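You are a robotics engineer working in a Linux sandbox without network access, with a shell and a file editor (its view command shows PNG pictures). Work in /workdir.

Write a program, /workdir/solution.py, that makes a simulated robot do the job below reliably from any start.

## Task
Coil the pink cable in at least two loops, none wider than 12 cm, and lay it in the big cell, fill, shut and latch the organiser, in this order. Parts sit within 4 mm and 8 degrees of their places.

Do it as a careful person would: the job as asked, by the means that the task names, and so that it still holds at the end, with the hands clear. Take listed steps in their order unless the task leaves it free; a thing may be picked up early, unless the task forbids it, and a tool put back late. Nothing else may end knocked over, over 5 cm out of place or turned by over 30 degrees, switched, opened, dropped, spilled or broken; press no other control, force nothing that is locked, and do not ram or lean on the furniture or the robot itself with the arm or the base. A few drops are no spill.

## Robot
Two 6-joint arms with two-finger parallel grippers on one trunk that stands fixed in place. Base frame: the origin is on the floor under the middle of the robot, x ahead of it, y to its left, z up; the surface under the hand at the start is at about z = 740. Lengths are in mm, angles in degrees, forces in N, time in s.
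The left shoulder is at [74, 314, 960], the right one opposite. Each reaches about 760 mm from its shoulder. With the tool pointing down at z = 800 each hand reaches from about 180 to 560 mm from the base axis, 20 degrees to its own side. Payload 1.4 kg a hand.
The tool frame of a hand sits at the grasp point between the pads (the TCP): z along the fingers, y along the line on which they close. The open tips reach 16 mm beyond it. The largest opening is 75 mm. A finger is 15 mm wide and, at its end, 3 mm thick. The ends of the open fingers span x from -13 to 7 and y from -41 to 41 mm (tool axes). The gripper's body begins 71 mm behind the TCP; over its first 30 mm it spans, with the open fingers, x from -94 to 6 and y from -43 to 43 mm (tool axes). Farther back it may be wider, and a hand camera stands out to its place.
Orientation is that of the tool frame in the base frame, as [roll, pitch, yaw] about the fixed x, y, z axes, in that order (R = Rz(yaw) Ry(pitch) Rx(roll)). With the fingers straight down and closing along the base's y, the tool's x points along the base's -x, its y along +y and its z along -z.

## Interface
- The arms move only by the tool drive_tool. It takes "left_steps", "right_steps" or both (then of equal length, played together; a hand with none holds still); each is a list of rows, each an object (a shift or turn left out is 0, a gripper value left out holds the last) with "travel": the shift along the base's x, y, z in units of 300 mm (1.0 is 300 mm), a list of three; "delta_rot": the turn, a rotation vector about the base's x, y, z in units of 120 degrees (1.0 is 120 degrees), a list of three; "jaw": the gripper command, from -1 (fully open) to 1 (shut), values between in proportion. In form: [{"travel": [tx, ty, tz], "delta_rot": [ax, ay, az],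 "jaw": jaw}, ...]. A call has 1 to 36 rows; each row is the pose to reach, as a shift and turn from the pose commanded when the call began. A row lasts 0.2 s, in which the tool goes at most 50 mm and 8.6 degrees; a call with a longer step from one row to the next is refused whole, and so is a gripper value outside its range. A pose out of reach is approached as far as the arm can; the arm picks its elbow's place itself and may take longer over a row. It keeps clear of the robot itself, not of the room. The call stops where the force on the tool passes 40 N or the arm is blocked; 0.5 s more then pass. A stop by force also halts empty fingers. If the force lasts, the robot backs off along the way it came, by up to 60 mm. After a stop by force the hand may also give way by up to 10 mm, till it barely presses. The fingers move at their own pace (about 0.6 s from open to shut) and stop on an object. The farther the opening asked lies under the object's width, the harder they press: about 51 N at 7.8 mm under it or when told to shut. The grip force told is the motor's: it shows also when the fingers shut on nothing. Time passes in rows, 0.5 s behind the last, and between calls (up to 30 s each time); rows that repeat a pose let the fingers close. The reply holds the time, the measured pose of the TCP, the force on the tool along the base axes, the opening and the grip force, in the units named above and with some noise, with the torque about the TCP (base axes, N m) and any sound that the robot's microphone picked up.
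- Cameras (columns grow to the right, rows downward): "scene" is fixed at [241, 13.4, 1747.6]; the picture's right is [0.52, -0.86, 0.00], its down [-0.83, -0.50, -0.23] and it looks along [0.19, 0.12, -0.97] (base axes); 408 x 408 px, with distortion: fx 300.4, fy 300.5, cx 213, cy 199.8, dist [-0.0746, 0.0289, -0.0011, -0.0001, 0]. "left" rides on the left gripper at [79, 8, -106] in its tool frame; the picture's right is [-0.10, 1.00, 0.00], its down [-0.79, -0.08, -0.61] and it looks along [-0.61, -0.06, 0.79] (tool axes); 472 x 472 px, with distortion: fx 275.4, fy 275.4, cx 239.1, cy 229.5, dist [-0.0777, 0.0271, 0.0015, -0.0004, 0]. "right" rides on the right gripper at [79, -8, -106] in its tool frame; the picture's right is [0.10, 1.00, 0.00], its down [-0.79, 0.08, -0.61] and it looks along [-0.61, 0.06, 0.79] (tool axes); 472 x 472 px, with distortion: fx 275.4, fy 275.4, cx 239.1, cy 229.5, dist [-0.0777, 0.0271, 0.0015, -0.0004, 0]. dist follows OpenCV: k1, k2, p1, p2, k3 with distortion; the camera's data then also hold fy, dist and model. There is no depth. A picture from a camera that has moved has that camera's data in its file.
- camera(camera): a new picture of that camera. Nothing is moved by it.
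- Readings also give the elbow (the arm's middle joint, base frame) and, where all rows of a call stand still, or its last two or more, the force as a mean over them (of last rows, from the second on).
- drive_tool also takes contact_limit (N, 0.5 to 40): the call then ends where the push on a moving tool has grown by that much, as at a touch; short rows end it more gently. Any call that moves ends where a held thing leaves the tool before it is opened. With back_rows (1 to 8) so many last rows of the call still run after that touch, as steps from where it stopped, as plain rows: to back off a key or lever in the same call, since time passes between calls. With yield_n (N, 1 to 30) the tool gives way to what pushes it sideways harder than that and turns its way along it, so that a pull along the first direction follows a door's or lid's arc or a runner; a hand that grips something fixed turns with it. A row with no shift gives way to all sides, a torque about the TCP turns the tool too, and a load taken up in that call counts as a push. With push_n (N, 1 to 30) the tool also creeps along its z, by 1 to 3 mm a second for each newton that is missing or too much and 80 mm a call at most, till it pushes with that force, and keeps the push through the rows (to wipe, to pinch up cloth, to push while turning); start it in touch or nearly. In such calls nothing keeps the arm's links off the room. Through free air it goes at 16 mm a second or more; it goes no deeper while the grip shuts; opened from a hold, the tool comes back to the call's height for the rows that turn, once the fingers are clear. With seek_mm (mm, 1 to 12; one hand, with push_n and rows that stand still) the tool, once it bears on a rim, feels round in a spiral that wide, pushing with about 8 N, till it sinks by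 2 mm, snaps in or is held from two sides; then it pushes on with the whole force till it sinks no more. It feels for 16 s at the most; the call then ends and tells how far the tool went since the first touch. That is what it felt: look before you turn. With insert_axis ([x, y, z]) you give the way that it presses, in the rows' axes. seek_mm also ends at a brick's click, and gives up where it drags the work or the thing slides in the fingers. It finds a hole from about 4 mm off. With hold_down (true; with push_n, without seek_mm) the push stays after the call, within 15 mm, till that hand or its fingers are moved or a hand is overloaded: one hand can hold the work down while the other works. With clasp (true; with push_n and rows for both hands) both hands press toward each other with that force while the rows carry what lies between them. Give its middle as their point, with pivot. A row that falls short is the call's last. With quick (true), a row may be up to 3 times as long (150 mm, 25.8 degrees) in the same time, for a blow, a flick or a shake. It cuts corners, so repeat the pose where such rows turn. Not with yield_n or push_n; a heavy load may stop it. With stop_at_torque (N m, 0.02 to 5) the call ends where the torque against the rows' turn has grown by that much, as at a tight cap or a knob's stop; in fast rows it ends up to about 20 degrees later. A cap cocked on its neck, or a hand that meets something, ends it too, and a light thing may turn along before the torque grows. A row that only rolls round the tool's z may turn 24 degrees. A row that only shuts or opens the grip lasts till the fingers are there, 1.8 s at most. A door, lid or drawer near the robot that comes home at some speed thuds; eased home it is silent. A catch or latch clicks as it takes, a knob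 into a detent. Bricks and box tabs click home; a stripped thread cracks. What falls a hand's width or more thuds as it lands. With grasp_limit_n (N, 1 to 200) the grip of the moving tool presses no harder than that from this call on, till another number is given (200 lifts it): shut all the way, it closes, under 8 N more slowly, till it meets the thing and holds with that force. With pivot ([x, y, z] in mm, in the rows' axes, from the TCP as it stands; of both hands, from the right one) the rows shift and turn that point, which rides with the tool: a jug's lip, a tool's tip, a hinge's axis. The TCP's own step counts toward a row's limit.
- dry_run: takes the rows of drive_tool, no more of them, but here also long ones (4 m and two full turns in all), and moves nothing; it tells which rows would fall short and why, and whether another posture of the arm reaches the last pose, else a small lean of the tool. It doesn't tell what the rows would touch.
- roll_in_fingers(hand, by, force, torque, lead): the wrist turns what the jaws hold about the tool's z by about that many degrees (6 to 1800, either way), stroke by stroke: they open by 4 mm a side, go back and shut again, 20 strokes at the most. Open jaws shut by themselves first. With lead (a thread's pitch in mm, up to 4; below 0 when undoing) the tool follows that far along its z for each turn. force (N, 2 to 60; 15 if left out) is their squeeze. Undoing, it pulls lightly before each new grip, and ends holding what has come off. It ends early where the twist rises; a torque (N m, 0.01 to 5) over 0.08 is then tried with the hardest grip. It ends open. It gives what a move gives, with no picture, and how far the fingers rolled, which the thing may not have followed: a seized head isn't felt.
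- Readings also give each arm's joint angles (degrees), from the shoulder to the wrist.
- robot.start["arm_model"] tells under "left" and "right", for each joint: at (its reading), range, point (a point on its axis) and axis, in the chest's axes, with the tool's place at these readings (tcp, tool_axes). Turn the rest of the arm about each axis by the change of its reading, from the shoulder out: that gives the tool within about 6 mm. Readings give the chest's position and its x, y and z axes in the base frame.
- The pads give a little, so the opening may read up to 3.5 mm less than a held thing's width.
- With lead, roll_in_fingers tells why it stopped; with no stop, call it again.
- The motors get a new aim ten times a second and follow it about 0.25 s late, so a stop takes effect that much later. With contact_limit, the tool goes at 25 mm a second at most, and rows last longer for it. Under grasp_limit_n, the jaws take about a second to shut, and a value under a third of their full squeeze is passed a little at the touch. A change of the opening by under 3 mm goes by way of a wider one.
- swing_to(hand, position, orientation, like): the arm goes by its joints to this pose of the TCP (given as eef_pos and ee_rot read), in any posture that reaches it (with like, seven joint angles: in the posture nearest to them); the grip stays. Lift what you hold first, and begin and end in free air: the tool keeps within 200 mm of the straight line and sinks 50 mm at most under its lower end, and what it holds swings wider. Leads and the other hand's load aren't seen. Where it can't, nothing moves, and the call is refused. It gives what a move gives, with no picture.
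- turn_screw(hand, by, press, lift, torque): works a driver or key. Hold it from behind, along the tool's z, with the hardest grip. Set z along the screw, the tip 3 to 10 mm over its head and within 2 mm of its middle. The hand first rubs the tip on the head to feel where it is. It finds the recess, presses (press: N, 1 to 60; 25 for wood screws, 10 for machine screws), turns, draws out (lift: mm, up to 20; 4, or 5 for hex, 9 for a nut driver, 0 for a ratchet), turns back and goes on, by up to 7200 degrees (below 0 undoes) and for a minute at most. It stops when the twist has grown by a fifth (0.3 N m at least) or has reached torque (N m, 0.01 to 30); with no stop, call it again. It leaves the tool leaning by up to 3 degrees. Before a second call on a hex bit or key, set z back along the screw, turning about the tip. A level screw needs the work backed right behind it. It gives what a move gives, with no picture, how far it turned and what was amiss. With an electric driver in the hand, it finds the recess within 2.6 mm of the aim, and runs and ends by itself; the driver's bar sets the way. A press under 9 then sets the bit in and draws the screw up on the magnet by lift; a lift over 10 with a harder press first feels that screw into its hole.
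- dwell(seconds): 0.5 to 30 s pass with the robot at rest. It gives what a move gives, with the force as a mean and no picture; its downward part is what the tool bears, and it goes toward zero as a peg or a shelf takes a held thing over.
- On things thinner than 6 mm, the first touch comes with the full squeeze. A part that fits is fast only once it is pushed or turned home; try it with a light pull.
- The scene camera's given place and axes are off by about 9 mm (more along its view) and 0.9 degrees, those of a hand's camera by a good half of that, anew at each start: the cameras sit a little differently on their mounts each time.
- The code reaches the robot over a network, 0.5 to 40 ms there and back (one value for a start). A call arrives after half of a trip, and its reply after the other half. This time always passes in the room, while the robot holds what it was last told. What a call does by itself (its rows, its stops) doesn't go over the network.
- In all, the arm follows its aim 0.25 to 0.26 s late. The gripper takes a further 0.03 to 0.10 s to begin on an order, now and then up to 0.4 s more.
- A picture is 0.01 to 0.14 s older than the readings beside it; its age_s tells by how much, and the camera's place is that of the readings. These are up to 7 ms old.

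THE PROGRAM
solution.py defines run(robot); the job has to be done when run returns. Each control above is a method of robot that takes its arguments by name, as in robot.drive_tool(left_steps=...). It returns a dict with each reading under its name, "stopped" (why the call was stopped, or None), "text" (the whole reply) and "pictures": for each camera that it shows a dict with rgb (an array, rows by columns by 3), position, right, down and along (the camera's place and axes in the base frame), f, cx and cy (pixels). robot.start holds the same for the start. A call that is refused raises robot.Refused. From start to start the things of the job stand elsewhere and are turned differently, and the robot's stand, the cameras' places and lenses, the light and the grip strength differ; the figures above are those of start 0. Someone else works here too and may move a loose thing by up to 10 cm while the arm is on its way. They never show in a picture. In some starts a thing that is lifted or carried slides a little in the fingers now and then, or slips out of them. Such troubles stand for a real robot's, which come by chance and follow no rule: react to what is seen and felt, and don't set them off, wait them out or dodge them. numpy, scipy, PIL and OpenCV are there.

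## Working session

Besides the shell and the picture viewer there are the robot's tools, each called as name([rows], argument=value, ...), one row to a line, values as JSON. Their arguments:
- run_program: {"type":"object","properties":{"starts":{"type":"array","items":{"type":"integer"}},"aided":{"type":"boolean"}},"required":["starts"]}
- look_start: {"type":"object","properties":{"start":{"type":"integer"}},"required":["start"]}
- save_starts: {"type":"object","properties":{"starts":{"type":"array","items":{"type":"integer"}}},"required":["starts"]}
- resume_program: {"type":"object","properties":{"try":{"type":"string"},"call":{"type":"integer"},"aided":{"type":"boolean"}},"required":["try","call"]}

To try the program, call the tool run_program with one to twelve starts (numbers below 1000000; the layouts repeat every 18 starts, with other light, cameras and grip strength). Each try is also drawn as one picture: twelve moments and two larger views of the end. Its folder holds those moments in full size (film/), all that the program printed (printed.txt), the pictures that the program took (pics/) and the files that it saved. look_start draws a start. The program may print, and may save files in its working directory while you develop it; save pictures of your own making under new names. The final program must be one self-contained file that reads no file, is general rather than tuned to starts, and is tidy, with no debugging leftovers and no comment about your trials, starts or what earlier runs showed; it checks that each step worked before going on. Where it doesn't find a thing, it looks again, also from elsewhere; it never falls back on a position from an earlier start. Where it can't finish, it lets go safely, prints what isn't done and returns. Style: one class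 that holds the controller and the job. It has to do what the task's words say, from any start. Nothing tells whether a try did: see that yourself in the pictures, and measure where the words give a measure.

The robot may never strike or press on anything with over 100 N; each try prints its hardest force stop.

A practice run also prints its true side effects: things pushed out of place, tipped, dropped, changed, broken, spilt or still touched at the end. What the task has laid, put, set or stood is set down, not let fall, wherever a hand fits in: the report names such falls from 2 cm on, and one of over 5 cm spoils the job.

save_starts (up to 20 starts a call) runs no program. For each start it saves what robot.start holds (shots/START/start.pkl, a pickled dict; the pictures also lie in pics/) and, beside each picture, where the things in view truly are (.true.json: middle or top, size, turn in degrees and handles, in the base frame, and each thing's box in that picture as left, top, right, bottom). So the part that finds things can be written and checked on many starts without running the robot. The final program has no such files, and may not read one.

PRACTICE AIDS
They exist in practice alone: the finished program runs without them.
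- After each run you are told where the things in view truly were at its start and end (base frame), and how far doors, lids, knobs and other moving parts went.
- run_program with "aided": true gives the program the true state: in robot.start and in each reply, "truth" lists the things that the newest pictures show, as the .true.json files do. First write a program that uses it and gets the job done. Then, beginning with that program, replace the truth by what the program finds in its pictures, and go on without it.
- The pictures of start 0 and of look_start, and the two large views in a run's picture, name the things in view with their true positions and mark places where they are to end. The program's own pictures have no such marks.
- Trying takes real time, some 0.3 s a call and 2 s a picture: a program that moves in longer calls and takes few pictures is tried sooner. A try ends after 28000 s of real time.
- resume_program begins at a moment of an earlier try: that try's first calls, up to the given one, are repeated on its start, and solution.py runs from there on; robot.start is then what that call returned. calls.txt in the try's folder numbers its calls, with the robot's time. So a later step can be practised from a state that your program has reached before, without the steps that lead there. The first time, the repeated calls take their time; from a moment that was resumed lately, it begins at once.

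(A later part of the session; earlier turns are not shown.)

```bash
cd /workdir && wc -l dev/job.py && cat dev/mk.sh dev/l.sh dev/hook.py dev/t_l3.py dev/t_p7.py dev/ed.py
```

```text
1296 dev/job.py
cd /workdir; cat dev/job.py dev/$1.py dev/hook.py > solution.py; python -m py_compile solution.py
cd /workdir; date; for d in runs/$1_*; do echo "== $d"; grep -v -e ' pinch [lr]' -e ' box' -e '^  *[~^]' -e 'sweep \[\]' $d/log.txt | sed 's/, /,/g; s/  */ /g' | cut -c1-${2:-170}; done; sh dev/tiles.sh $1 >/dev/null


import pickle, traceback
def run(robot):
    np.set_printoptions(precision=1, suppress=True, linewidth=200, legacy='1.25')
    if 'RESUME' in globals():
        now = robot.start; robot.start = pickle.load(open(f'/workdir/runs/{RESUME}/cal.pkl', 'rb'))['start']; s = Job(robot)
        s.__dict__.update(pickle.load(open(f'/workdir/runs/{RESUME}/{globals().get("STATE", "state")}.pkl', 'rb'))); s.reply = {**s.reply, **now}
        [s.resume(h) for h in HANDS]
    else: s = Job(robot)
    try: test(s, robot)
    except Exception: s.note(traceback.format_exc()[-900:]); print('EXC')

def test(s, robot):
    views = s.survey()
    pickle.dump(dict(views=views, error=s.error, box=s.box, start={k: v for k, v in robot.start.items() if k != 'pictures'}), open('cal.pkl', 'wb'))
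    s.swing_lid()
    pickle.dump(dict(error=s.error, box=s.box, level=s.level), open('state.pkl', 'wb'))

def test(s, robot):
    import os
    if int(os.getcwd().split('start')[-1]) // 18 % 2: ANCHOR[:] = 48, 26
    views = s.survey()
    pickle.dump(dict(views=views, error=s.error, box=s.box, start={k: v for k, v in robot.start.items() if k != 'pictures'}), open('cal.pkl', 'wb'))
    pitch = s.take_middle()
    if pitch is None: return s.note('no middle')
    s.rise('left', 820)
    s.anchor(pitch, 55, 25, 50, 28)
    pickle.dump(dict(error=s.error, box=s.box, level=s.level), open('state.pkl', 'wb'))
    s.park_plug([s.box[:2] + p for p in ([130, -220], [150, -130], [150, -400], [0, -330])])
    s.snap('anchor')
    def cell():
        v = s.look('right', s.box[:2] + [0, -10], yaw=s.radial('right', s.box), height=900, lean=5)
        if v: s.show(v, s.box[:2], 100, height=TABLE + 14)
    s.note('B', s.lobe(1, 380, pitch)); cell()
    s.note('A', s.lobe(-1, -100, pitch)); cell()
    s.park('right')
    s.anchor(pitch, 24, 44, 30, 12); s.anchor(pitch, 24, 46, 12, 12)
    s.let_go('left'); s.park('left'); cell()
class Ed:
    def __init__(s,f='/workdir/dev/job.py'): s.f=f; s.t=open(f).read()
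    def put(s,a,b,new=''):
        i=s.t.index(a); j=s.t.index(b,i); s.t=s.t[:i]+new+s.t[j:]
    def rep(s,a,b):
        assert a in s.t, a
        s.t=s.t.replace(a,b)
    def save(s): open(s.f,'w').write(s.t)
```

```bash
cd /workdir && sed -n 1,420p dev/job.py
```

```text
"""Coil the pink cable, pack the cable organiser, shut it and latch it."""
from itertools import product

import cv2
import numpy as np
from scipy import ndimage as ndi
from scipy.spatial.transform import Rotation

HANDS = ('left', 'right')
SIDE = {'left': 1, 'right': -1}
OTHER = {'left': 'right', 'right': 'left'}
JOINTS = [0, 1, 3, 4, 5, 6]         # the joints that move, among the seven readings
TABLE = 740.0
RIM = 767.0                         # top of the organiser's walls
TIP = 16.0                          # the fingertips reach this far beyond the TCP
CAMERA = np.array([79.0, 0.0, -106.0])
HINGE = 66.0                        # behind the middle of the big cell
LID_OPEN = 188.4
PAD = np.array([0.0, 0.0, 13.0])    # where the fingertips pinch, in the tool frame
PLUG_PLACES = [(470, -300), (470, -150), (480, -430), (560, -250), (350, -250), (350, -420), (480, -20)]
CABLE = 885.0
ELBOW_BENT = 34.0                   # the least bend of the elbow that keeps the arm from being stretched
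MAP_CENTRE, MAP_HALF = np.array([400.0, -180.0]), np.array([280, 460])
OUTLINE = np.array([[90, 7, -126], [90, -7, -126], [-88, 46, -72], [-88, -46, -72], [-3, 51, -56], [-3, -51, -56],
                    [0, 22, 5], [0, -22, 5], [-57, 27, -173], [-57, -27, -173], [-100, 0, -165]], float)
BALLS = np.array([[-3, 0, 8, 12], [-12, 0, -15, 20], [-25, 0, -42, 30], [-15, 22, -86, 25], [-15, -22, -86, 25],
                  [-70, 22, -86, 25], [-70, -22, -86, 25], [-44, 0, -135, 42], [-44, 0, -190, 45], [-95, 0, -165, 35],
                  [-44, 0, -250, 45], [85, 0, -118, 28], [40, 0, -115, 20]], float)
LEANS = np.array([lean for lean in product(range(-48, 49, 8), repeat=2) if np.hypot(*lean) < 52])
MIDDLE = 415.0
WHITE_PLUG = np.array([-3.0, 10.0, 752.0])      # where the white cable is gripped, from its middle
LATCHES = {'left': 89.0, 'right': -23.0}        # how far left of the big cell each hand's latch sits
SMALL_CELL = np.array([100.5, -31.5, 0.0])      # the empty one, as (left, back) from the big cell
ANCHOR = [52.0, 34.0]
LOBES = {1: ((55, 25, 50, 28), 8, (45, -150), [(-10, -38, 282, 264), (95, -52, 236, 401), (17, -40, 189, 446), (-64, -47, 91, 456), (-84, -52, 117, 489), (-22, -26, 36, 490), (-14, -22, 9, 490)]),
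         -1: ((8,), 24, (40, -160), [(10, -38, 282, 250), (-95, -52, 236, 390), (-17, -40, 189, 432), (64, -47, 91, 435), (84, -52, 117, 465), (22, -26, 36, 460), (16, -24, 14, 460)])}


def turn(axis, degrees):
    """Rotation matrix about 'x', 'y', 'z' or a unit vector."""
    axis = np.eye(3)['xyz'.index(axis)] if isinstance(axis, str) else np.asarray(axis, float)
    x, y, z = axis
    cross = np.array([[0, -z, y], [z, 0, -x], [-y, x, 0]])
    angle = np.radians(degrees)
    return np.eye(3) + np.sin(angle) * cross + (1 - np.cos(angle)) * cross @ cross


def spin(vector):
    """Rotation matrix of a rotation vector in degrees."""
    return Rotation.from_rotvec(vector, degrees=True).as_matrix()


def twist(matrix):
    """Rotation vector, in degrees, of a rotation matrix."""
    return Rotation.from_matrix(matrix).as_rotvec(degrees=True)


def facing(yaw, lean=0.0, roll=0.0):
    """Tool axes with the fingers down, the camera behind them as seen along yaw, and the tips leaning ahead."""
    return turn('z', yaw) @ turn('y', -lean) @ turn('x', roll) @ np.diag([-1.0, 1.0, -1.0])


def heading(degrees):
    return np.array([np.cos(np.radians(degrees)), np.sin(np.radians(degrees))])


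def bearing(vector):
    return np.degrees(np.arctan2(vector[1], vector[0]))


def wrap(degrees):
    return (degrees + 180.0) % 360.0 - 180.0


def lid_point(along, depth, angle=LID_OPEN):
    """(back, height) of a point of the lid, `along` from the hinge and `depth` outside its rim."""
    c, s = heading(angle)
    return HINGE - along * c + depth * s, RIM + along * s + depth * c


def frame(right, left, near, far):
    """The four sides of a rectangle that runs from right to left, and between two (back, height) points."""
    near, far = np.array(near, float), np.array(far, float)
    trim = 4 * (far - near) / np.linalg.norm(far - near)
    return [((right + 4, *near), (left - 4, *near)), ((right + 4, *far), (left - 4, *far)),
            ((right, *(near + trim)), (right, *(far - trim))), ((left, *(near + trim)), (left, *(far - trim)))]


def lid_lines(angle):
    """Bright lines of the lid: its rim, and the ridge on its top."""
    return np.array(frame(-67, 133.2, lid_point(2.2, 0.9, angle), lid_point(127.4, 0.9, angle))
                    + frame(-54.9, 121.6, lid_point(12.5, 7, angle), lid_point(116.5, 7, angle)))


def organiser_lines():
    """Bright lines of the open organiser as (left, back, height) from the middle of the big cell."""
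    lines = frame(-67, 133.5, (-63, RIM), (63, RIM))
    lines += [((66.9, -61, 766.2), (66.9, 61, 766.2)), ((69, 0, 766.2), (131.5, 0, 766.2))]
    lines += frame(-54.9, 121.6, (-50.6, 741.2), (50.6, 741.2))
    return np.vstack([lines, lid_lines(LID_OPEN)])


def bundle_pattern():
    """Points on and round the strapped white cable, as (left, back, height) from its middle, and how bright each is."""
    left, back = np.mgrid[-32:33, -32:33].reshape(2, -1) * 1.0
    radius = np.hypot(left, back)
    shade, height = np.select([radius < 17, radius < 26.5], [0.15, 0.65], 0.3), np.where(radius < 28, 750.0, 747.0)
    for right_end, left_end, front, rear, top, bright in ((-4, 4, -26, -17, 752, 0.0), (-13, 7, 2, 18, 758.5, 1.0),
                                                          (8, 19, 4, 15, 758, 0.25), (-22, -13, 8, 11, 757, 0.9),
                                                          (-7, 8, -18, -8, 758, 1.0), (-13, -8, -17, -9, 757, 0.25),
                                                          (8, 18, -15, -12, 757, 0.9)):
        inside = (left >= right_end) & (left <= left_end) & (back >= front) & (back <= rear)
        shade[inside], height[inside] = bright, top
    return np.c_[left, back, height][radius < 32], shade[radius < 32]


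BUNDLE, BUNDLE_SHADE = bundle_pattern()
LINES = organiser_lines()
RIM_LINES, BODY_LINES = 6, 10       # how many of the lines belong to the rim, and to the body


class Job:
    """The controller of the two arms and the job that they do."""

    class Failed(Exception):
        """A step could not be finished."""

    def __init__(self, robot):
        self.robot = robot
        self.reply = robot.start
        chest = np.array(robot.start['chest position'], float)
        self.arm = {}
        for hand in HANDS:
            model = robot.start['arm_model'][hand]
            axes = np.array(model['axis'], float)[JOINTS]
            self.arm[hand] = dict(
                at=np.array(model['at'], float)[JOINTS], range=np.array(model['range'], float)[JOINTS],
                points=np.array(model['point'], float)[JOINTS] + chest,
                axes=axes / np.linalg.norm(axes, axis=1)[:, None], tcp=np.array(model['tcp'], float) + chest,
                tool=Rotation.from_matrix(np.array(model['tool_axes'], float).T).as_matrix())
        self.error = {hand: np.zeros(12) for hand in HANDS}     # joint offsets; camera shift and turn on its mount
        self.command, self.target, self.aims = {}, {}, {}       # where each hand was sent: as read, truly, as joints
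        for hand in HANDS:
            self.resume(hand)
        self.level = {hand: 0.0 for hand in HANDS}              # how much higher than reckoned the tips touch
        self.clicks = 0                                         # how many moves were heard to make a click
        self.box = None                                         # x, y of the big cell and the heading of its back

    # ---------------------------------------------------------------- kinematics

    def chain(self, hand, angles):
        """Tool pose at these joint angles, with a point on each joint's axis and that axis."""
        arm = self.arm[hand]
        rot, shift, points, axes = np.eye(3), np.zeros(3), [], []
        for point, axis, change in zip(arm['points'], arm['axes'], angles - arm['at']):
            points.append(rot @ point + shift)
            axes.append(rot @ axis)
            step = turn(axis, change)
            shift = rot @ (point - step @ point) + shift
            rot = rot @ step
        return rot @ arm['tcp'] + shift, rot @ arm['tool'], np.array(points), np.array(axes)

    def solve(self, hand, pos, rot, margin=2.0, seed=None, loose=False):
        """Joint readings that truly put the tool at this pose, or None; if loose, as near to the pose as they get."""
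        arm, offset, lever = self.arm[hand], self.error[hand][:6], 60 if loose else 150
        low, high = np.maximum(arm['range'][:, 0] + margin, [-180, -180, ELBOW_BENT, -180, 0, -180]), arm['range'][:, 1] - margin
        if seed is None:
            base = bearing(pos[:2] - arm['points'][0, :2]) * arm['axes'][0, 2]
            wrist = wrap(bearing(-rot[:2, 0]) - base * arm['axes'][0, 2]) * np.sign(arm['axes'][5, 2])
            seed = [base, 25, 95, 55, 90, wrist]
        angles = np.clip(seed, low, high)
        for _ in range(30):
            p, r, points, axes = self.chain(hand, angles + offset)
            miss = np.r_[pos - p, np.radians(twist(rot @ r.T)) * lever]
            size = np.linalg.norm(miss)
            if size < 0.1:
                return angles
            jac = np.vstack([np.cross(axes, p - points).T, axes.T * lever])
            pull = jac.T @ miss
            jac[:, (angles <= low) & (pull < 0) | (angles >= high) & (pull > 0)] = 0
            step = np.linalg.solve(jac.T @ jac + (400 if loose else 25) * np.eye(6), jac.T @ miss * min(1, 100 / size))
            angles = np.clip(angles + np.degrees(step), low, high)
        return angles if loose else None

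    def reachable(self, hand, pos, rot, margin=4.0):
        """Whether the arm reaches this pose with the hand clear of the robot's platform and of the other hand."""
        if self.platform_gap(pos, rot) < -8 or self.hand_gap(pos, rot, *self.pose(OTHER[hand])) < 10:
            return False
        angles = self.solve(hand, np.asarray(pos, float), rot, margin)
        if angles is None:
            return False
        read = self.chain(hand, angles)[:2]
        return self.platform_gap(*read) > 4 and self.hand_gap(*read, *self.reading(OTHER[hand])) > 18

    @staticmethod
    def platform_gap(pos, rot):
        points = pos + OUTLINE @ rot.T
        return np.hypot(np.maximum(points[:, 0] - 143, 0), np.maximum(np.abs(points[:, 2] - 827) - 25, 0)).min() - 34

    @staticmethod
    def hand_gap(pos, rot, other_pos, other_rot):
        ours, theirs = pos + BALLS[:, :3] @ rot.T, other_pos + BALLS[:, :3] @ other_rot.T
        return (np.linalg.norm(ours[:, None] - theirs, axis=2) - BALLS[:, 3:] - BALLS[:, 3]).min()

    def angles(self, hand):
        return np.array(self.reply[hand + '_joint angles'], float)[JOINTS]

    def reading(self, hand):
        return (np.array(self.reply[hand + '_eef_pos'], float),
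                Rotation.from_euler('xyz', self.reply[hand + '_ee_rot'], degrees=True).as_matrix())

    def corrected(self, hand, angles, pos, rot):
        """Where something on the hand truly is that is read at this pose."""
        p0, r0, _, _ = self.chain(hand, angles)
        p1, r1, _, _ = self.chain(hand, angles + self.error[hand][:6])
        fix = r1 @ r0.T
        return p1 + fix @ (pos - p0), fix @ rot

    def pose(self, hand):
        return self.corrected(hand, self.angles(hand), *self.reading(hand))

    def opening(self, hand):
        return self.reply[hand + '_grip_width']

    # ---------------------------------------------------------------- motion

    def swivel(self, hand, angles):
        """How far the first and the last joint together turn a hand about the vertical."""
        signs = np.sign(self.arm[hand]['axes'][:, 2])
        return angles[0] * signs[0] + angles[5] * signs[5]

    def path(self, hand, start, pos, rot, step, angle):
        """Joint readings along the way to a true pose: on a straight line if the arm allows, else by the joints."""
        end = self.solve(hand, pos, rot, 1.5)
        if end is None:
            end = self.solve(hand, pos, rot, 1.5, start, loose=True)
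        (p0, r0, _, _), (p1, r1, _, _) = (self.chain(hand, angles + self.error[hand][:6]) for angles in (start, end))
        total = r1 @ r0.T
        yaw = bearing([total[0, 0] + total[1, 1], total[1, 0] - total[0, 1]])
        wanted = self.swivel(hand, end) - self.swivel(hand, start)
        yaw = wanted + wrap(yaw - wanted)       # the way round that the wrist's range allows
        tilt = twist(turn('z', -yaw) @ total)
        swing = np.hypot(abs(yaw) + abs(tilt[2]), np.linalg.norm(tilt[:2]))
        shares = np.linspace(0, 1, int(max(np.linalg.norm(p1 - p0) / step, swing / angle)) + 2)[1:]
        plain = start + shares[:, None] * (end - start)
        straight = [self.solve(hand, p0 + (p1 - p0) * share, turn('z', yaw * share) @ spin(tilt * share) @ r0, 1.0, seed)
                    for share, seed in zip(shares, plain)]
        return list(plain) if any(angles is None for angles in straight) else straight

    def drive(self, hand, *goals, step=45.0, angle=8.0, jaw=None, hold=0, **options):
        """Take a hand through true poses (position, axes), then hold for some rows; False if it stops or falls short."""
        way, poses = [self.aims[hand]], [self.command[hand]]
        for pos, rot in goals:
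            way += self.path(hand, way[-1], np.array(pos, float), rot, step, angle)
        for angles in way[1:]:
            (p0, r0), (p1, r1, _, _) = poses[-1], self.chain(hand, angles)
            p1[0] += max(0.0, 4 - self.platform_gap(p1, r1))
            swing = twist(r1 @ r0.T)
            count = int(max(np.linalg.norm(p1 - p0) / 49.5, np.linalg.norm(swing) / 8.5)) + 1
            poses += [(p0 + (p1 - p0) * share, spin(swing * share) @ r0) for share in np.arange(1, count + 1) / count]
        self.aims[hand], self.target[hand] = way[-1], self.chain(hand, way[-1] + self.error[hand][:6])[:2]
        poses = poses[1:] + poses[-1:] * hold
        grip = {} if jaw is None else {'jaw': float(np.clip(1 - jaw / 37.5, -1, 1))}
        for part in np.array_split(np.arange(len(poses)), (len(poses) + 21) // 22):
            p0, r0 = self.command[hand]
            rows = [dict(travel=list((poses[k][0] - p0) / 300), delta_rot=list(twist(poses[k][1] @ r0.T) / 120), **grip)
                    for k in part]
            self.reply = self.robot.drive_tool(**{hand + '_steps': rows}, **options)
            self.command[hand] = poses[part[-1]]
            self.clicks += 'click' in self.reply['text']
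            behind = np.linalg.norm(self.reading(hand)[0] - self.command[hand][0])
            if self.reply['stopped'] or 'out of reach' in self.reply['text'] or behind > 45:
                self.note('short:', round(behind), [l[l.find('row'):] for l in self.reply['text'].split('\n') if 'row' in l])
                self.resume(hand)
                return False
        return True

    def resume(self, hand):
        """Take the place where a hand stands as the one that it was sent to."""
        self.command[hand], self.target[hand], self.aims[hand] = self.reading(hand), self.pose(hand), self.angles(hand)

    def move(self, hand, pos=None, rot=None, **options):
        pos = self.target[hand][0] if pos is None else pos
        rot = self.target[hand][1] if rot is None else rot
        return self.drive(hand, (pos, rot), **options)

    def grip(self, hand, width, hold=0, **options):
        """Open to this width; 0 shuts the fingers with their full squeeze."""
        return self.move(hand, jaw=width, hold=hold, **options)

    def park(self, hand):
        """Take a hand up and out to its own side."""
        pos, rot = self.pose(hand)
        if pos[2] < 880:
            self.rise(hand, 890)
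        self.move(hand, [280, 440 * SIDE[hand], 950], facing(10 * SIDE[hand]))

    def rise(self, hand, height):
        """Go straight up to this height."""
        return self.move(hand, np.r_[self.target[hand][0][:2], height])

    def tip(self, hand):
        pos, rot = self.pose(hand)
        return pos + rot @ PAD

    def resting(self, hand, point, rot, width, surface):
        """Place of the TCP with the pads round a point and the lowest corner of the fingers on a surface."""
        low = TIP * -rot[2, 2] + 6 * abs(rot[2, 0]) + width / 2 * abs(rot[2, 1])
        return np.r_[np.asarray(point)[:2] - (rot @ PAD)[:2], surface + low + self.level[hand]]

    def pinch(self, hand, point, rot, width, surface=TABLE, learn=True):
        """Set the open fingertips lightly on the surface round a point and shut them; gives the opening."""
        pos = self.resting(hand, point, rot, width, surface)
        self.move(hand, pos + [0, 0, 45], rot, jaw=width)
        self.move(hand, pos + [0, 0, 9], step=20)
        lag = np.clip(self.pose(hand)[0] - self.target[hand][0], -8, 8)
        for deeper in (4, 8, 12):
            self.move(hand, pos - lag - [0, 0, deeper], step=5, hold=1)
            above = self.pose(hand)[0][2] - pos[2]
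            if above + deeper > 2.0:
                break
        self.note('pinch', hand, np.round(point), width, 'lag', lag, 'err', self.pose(hand)[0] - pos, deeper, self.reply[hand + '_ft_force'])
        self.level[hand] += np.clip(above, -4, 1) * learn
        self.move(hand, pos - lag + [0, 0, min(above, 1) - 2], jaw=0, hold=3)
        return self.opening(hand)

    def note(self, *words):
        print(round(self.reply['t'], 1), *words, file=open('log.txt', 'a'))

    # ---------------------------------------------------------------- pictures

    def picture(self, hand):
        """A picture of a hand's camera with the joint readings that go with it."""
        self.reply = {**self.reply, **self.robot.camera(camera=hand)}
        shot = self.reply['pictures'][hand]
        rgb = np.asarray(shot['rgb'], np.float32)
        return dict(hand=hand, rgb=rgb, angles=self.angles(hand), tool=self.reading(hand),
                    focal=np.array([shot['f'], shot['fy']]), middle=np.array([shot['cx'], shot['cy']]),
                    dist=np.array(shot['dist'], float), pos=np.array(shot['position'], float),
                    rot=np.array([shot['right'], shot['down'], shot['along']], float).T,
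                    pink=3 * (rgb @ np.float32([1, -1.5, 0.5])) / (rgb.sum(2) + 30),
                    bright=np.log(cv2.GaussianBlur(0.6 * rgb[..., 2] + 0.4 * rgb[..., 1], (0, 0), 0.7) + 25))

    def camera(self, view):
        """True place and axes of the camera that took a view."""
        hand, error = view['hand'], self.error[view['hand']]
        pos, rot = self.corrected(hand, view['angles'], view['pos'], view['rot'])
        tool = self.chain(hand, view['angles'] + error[:6])[1]
        return pos + tool @ error[6:9], spin(tool @ error[9:]) @ rot

    def project(self, view, points, camera=None):
        """Pixels of points in the base frame; those out of sight land outside the picture."""
        pos, rot = camera or self.camera(view)
        local = (np.asarray(points, float) - pos) @ rot
        x, y = (local[..., k] / np.maximum(local[..., 2], 1e-3) for k in (0, 1))
        r2 = np.minimum(x * x + y * y, 3.0)
        k1, k2, p1, p2, k3 = view['dist']
        radial = 1 + r2 * (k1 + r2 * (k2 + r2 * k3))
        bent = np.stack([x * radial + 2 * p1 * x * y + p2 * (r2 + 2 * x * x),
                         y * radial + 2 * p2 * x * y + p1 * (r2 + 2 * y * y)], -1)
        return np.where((r2 < 3.0)[..., None], bent * view['focal'] + view['middle'], -99.0)

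    def overhead(self, view, layer, centre, half, height, yaw=0.0, cell=1.0, fill=0.0):
        """A layer of a view on a level plane: rows run along yaw, columns to the left of it."""
        rows, cols = (np.arange(-(n // cell), n // cell + 1) * cell for n in np.broadcast_to(half, 2))
        flat = centre[:2] + rows[:, None, None] * heading(yaw) + cols[None, :, None] * heading(yaw + 90)
        pixels = self.project(view, np.dstack([flat, height(flat) if callable(height) else np.full(flat.shape[:2], height)])).astype(np.float32)
        return cv2.remap(layer, pixels[..., 0], pixels[..., 1], cv2.INTER_LINEAR, borderValue=fill)

    def aim(self, hand, point, yaw=0.0, lean=0.0, roll=0.0, height=920.0, tilt=np.eye(3)):
        """A reachable pose, leaning more if need be, whose camera has the point in the clear part of its picture."""
        for extra in (0, 10, 20, 30, 40):
            rot = tilt @ facing(yaw, lean + extra, roll)
            eye, ray = rot @ CAMERA, rot @ np.array([-0.28, 0.0, 0.96])
            pos = np.r_[point[:2] - eye[:2] + ray[:2] * (height + eye[2] - TABLE) / ray[2], height]
            if (pos + rot @ [-130, 0, -130])[0] < 570 and self.reachable(hand, pos, rot):
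                return pos, rot
        return None

    def look(self, hand, point, **how):
        """A picture of a place on the table, or None if the hand cannot take it that way."""
        goal = self.aim(hand, np.asarray(point, float), **how)
        if goal is None or not self.move(hand, *goal, jaw=75, hold=1):
            return None
        return self.picture(hand)

    def radial(self, hand, point):
        """Heading from the arm's first axis to a point."""
        return bearing(np.asarray(point)[:2] - self.arm[hand]['points'][0, :2])

    # ---------------------------------------------------------------- the organiser and the calibration

    def placed(self, points, box=None):
        """Base-frame place of (left, back, height) points of the organiser."""
        box = self.box if box is None else box
        points = np.asarray(points, float)
        flat = box[:2] + points[..., :1] * heading(box[2] + 90) + points[..., 1:2] * heading(box[2])
        return np.concatenate([flat, points[..., 2:] + sum(box[3:])], -1)

    def spot_box(self, view, centre=(330, 20), radius=190, yaws=np.arange(-50, 51, 2.0), lifts=(0,)):
        """Score and pose (x, y, heading, seeming lift) of the best match of the organiser's rim in a view."""
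        centre, best, half = np.array(centre, float), (0.0, None), radius + 150
        for yaw, lift in product(yaws, lifts):
            top = self.overhead(view, view['bright'], centre, half, RIM + lift, yaw, 2.0, np.nan)
            ridges = []
            for axis in (0, 1):
                ridge = np.nan_to_num(top - np.maximum(np.roll(top, 2, axis), np.roll(top, -2, axis)))
                ridge = ndi.uniform_filter1d(np.clip(ridge, -0.03, 0.08), 7, 1 - axis)
                ridges.append(ndi.maximum_filter1d(ridge, 3, axis).clip(0))
            score = 0
            for (a, b), weight in zip(LINES[:RIM_LINES, :, 1::-1], (1, 1, 1, 1, 2, 2)):
                axis, length = int(a[0] != b[0]), int(np.linalg.norm(b - a) / 2)
                line = ndi.uniform_filter1d(ridges[axis], length, 1 - axis) * length * weight
                score = score + np.roll(line, -np.round((a + b) / 4).astype(int), (0, 1))
            score = score[75:-75, 75:-75]
            if score.max() > best[0]:
                back, left = (np.array(np.unravel_index(score.argmax(), score.shape)) - radius // 2) * 2.0
                best = score.max(), np.r_[centre + back * heading(yaw) + left * heading(yaw + 90), yaw, lift]
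        return best
```

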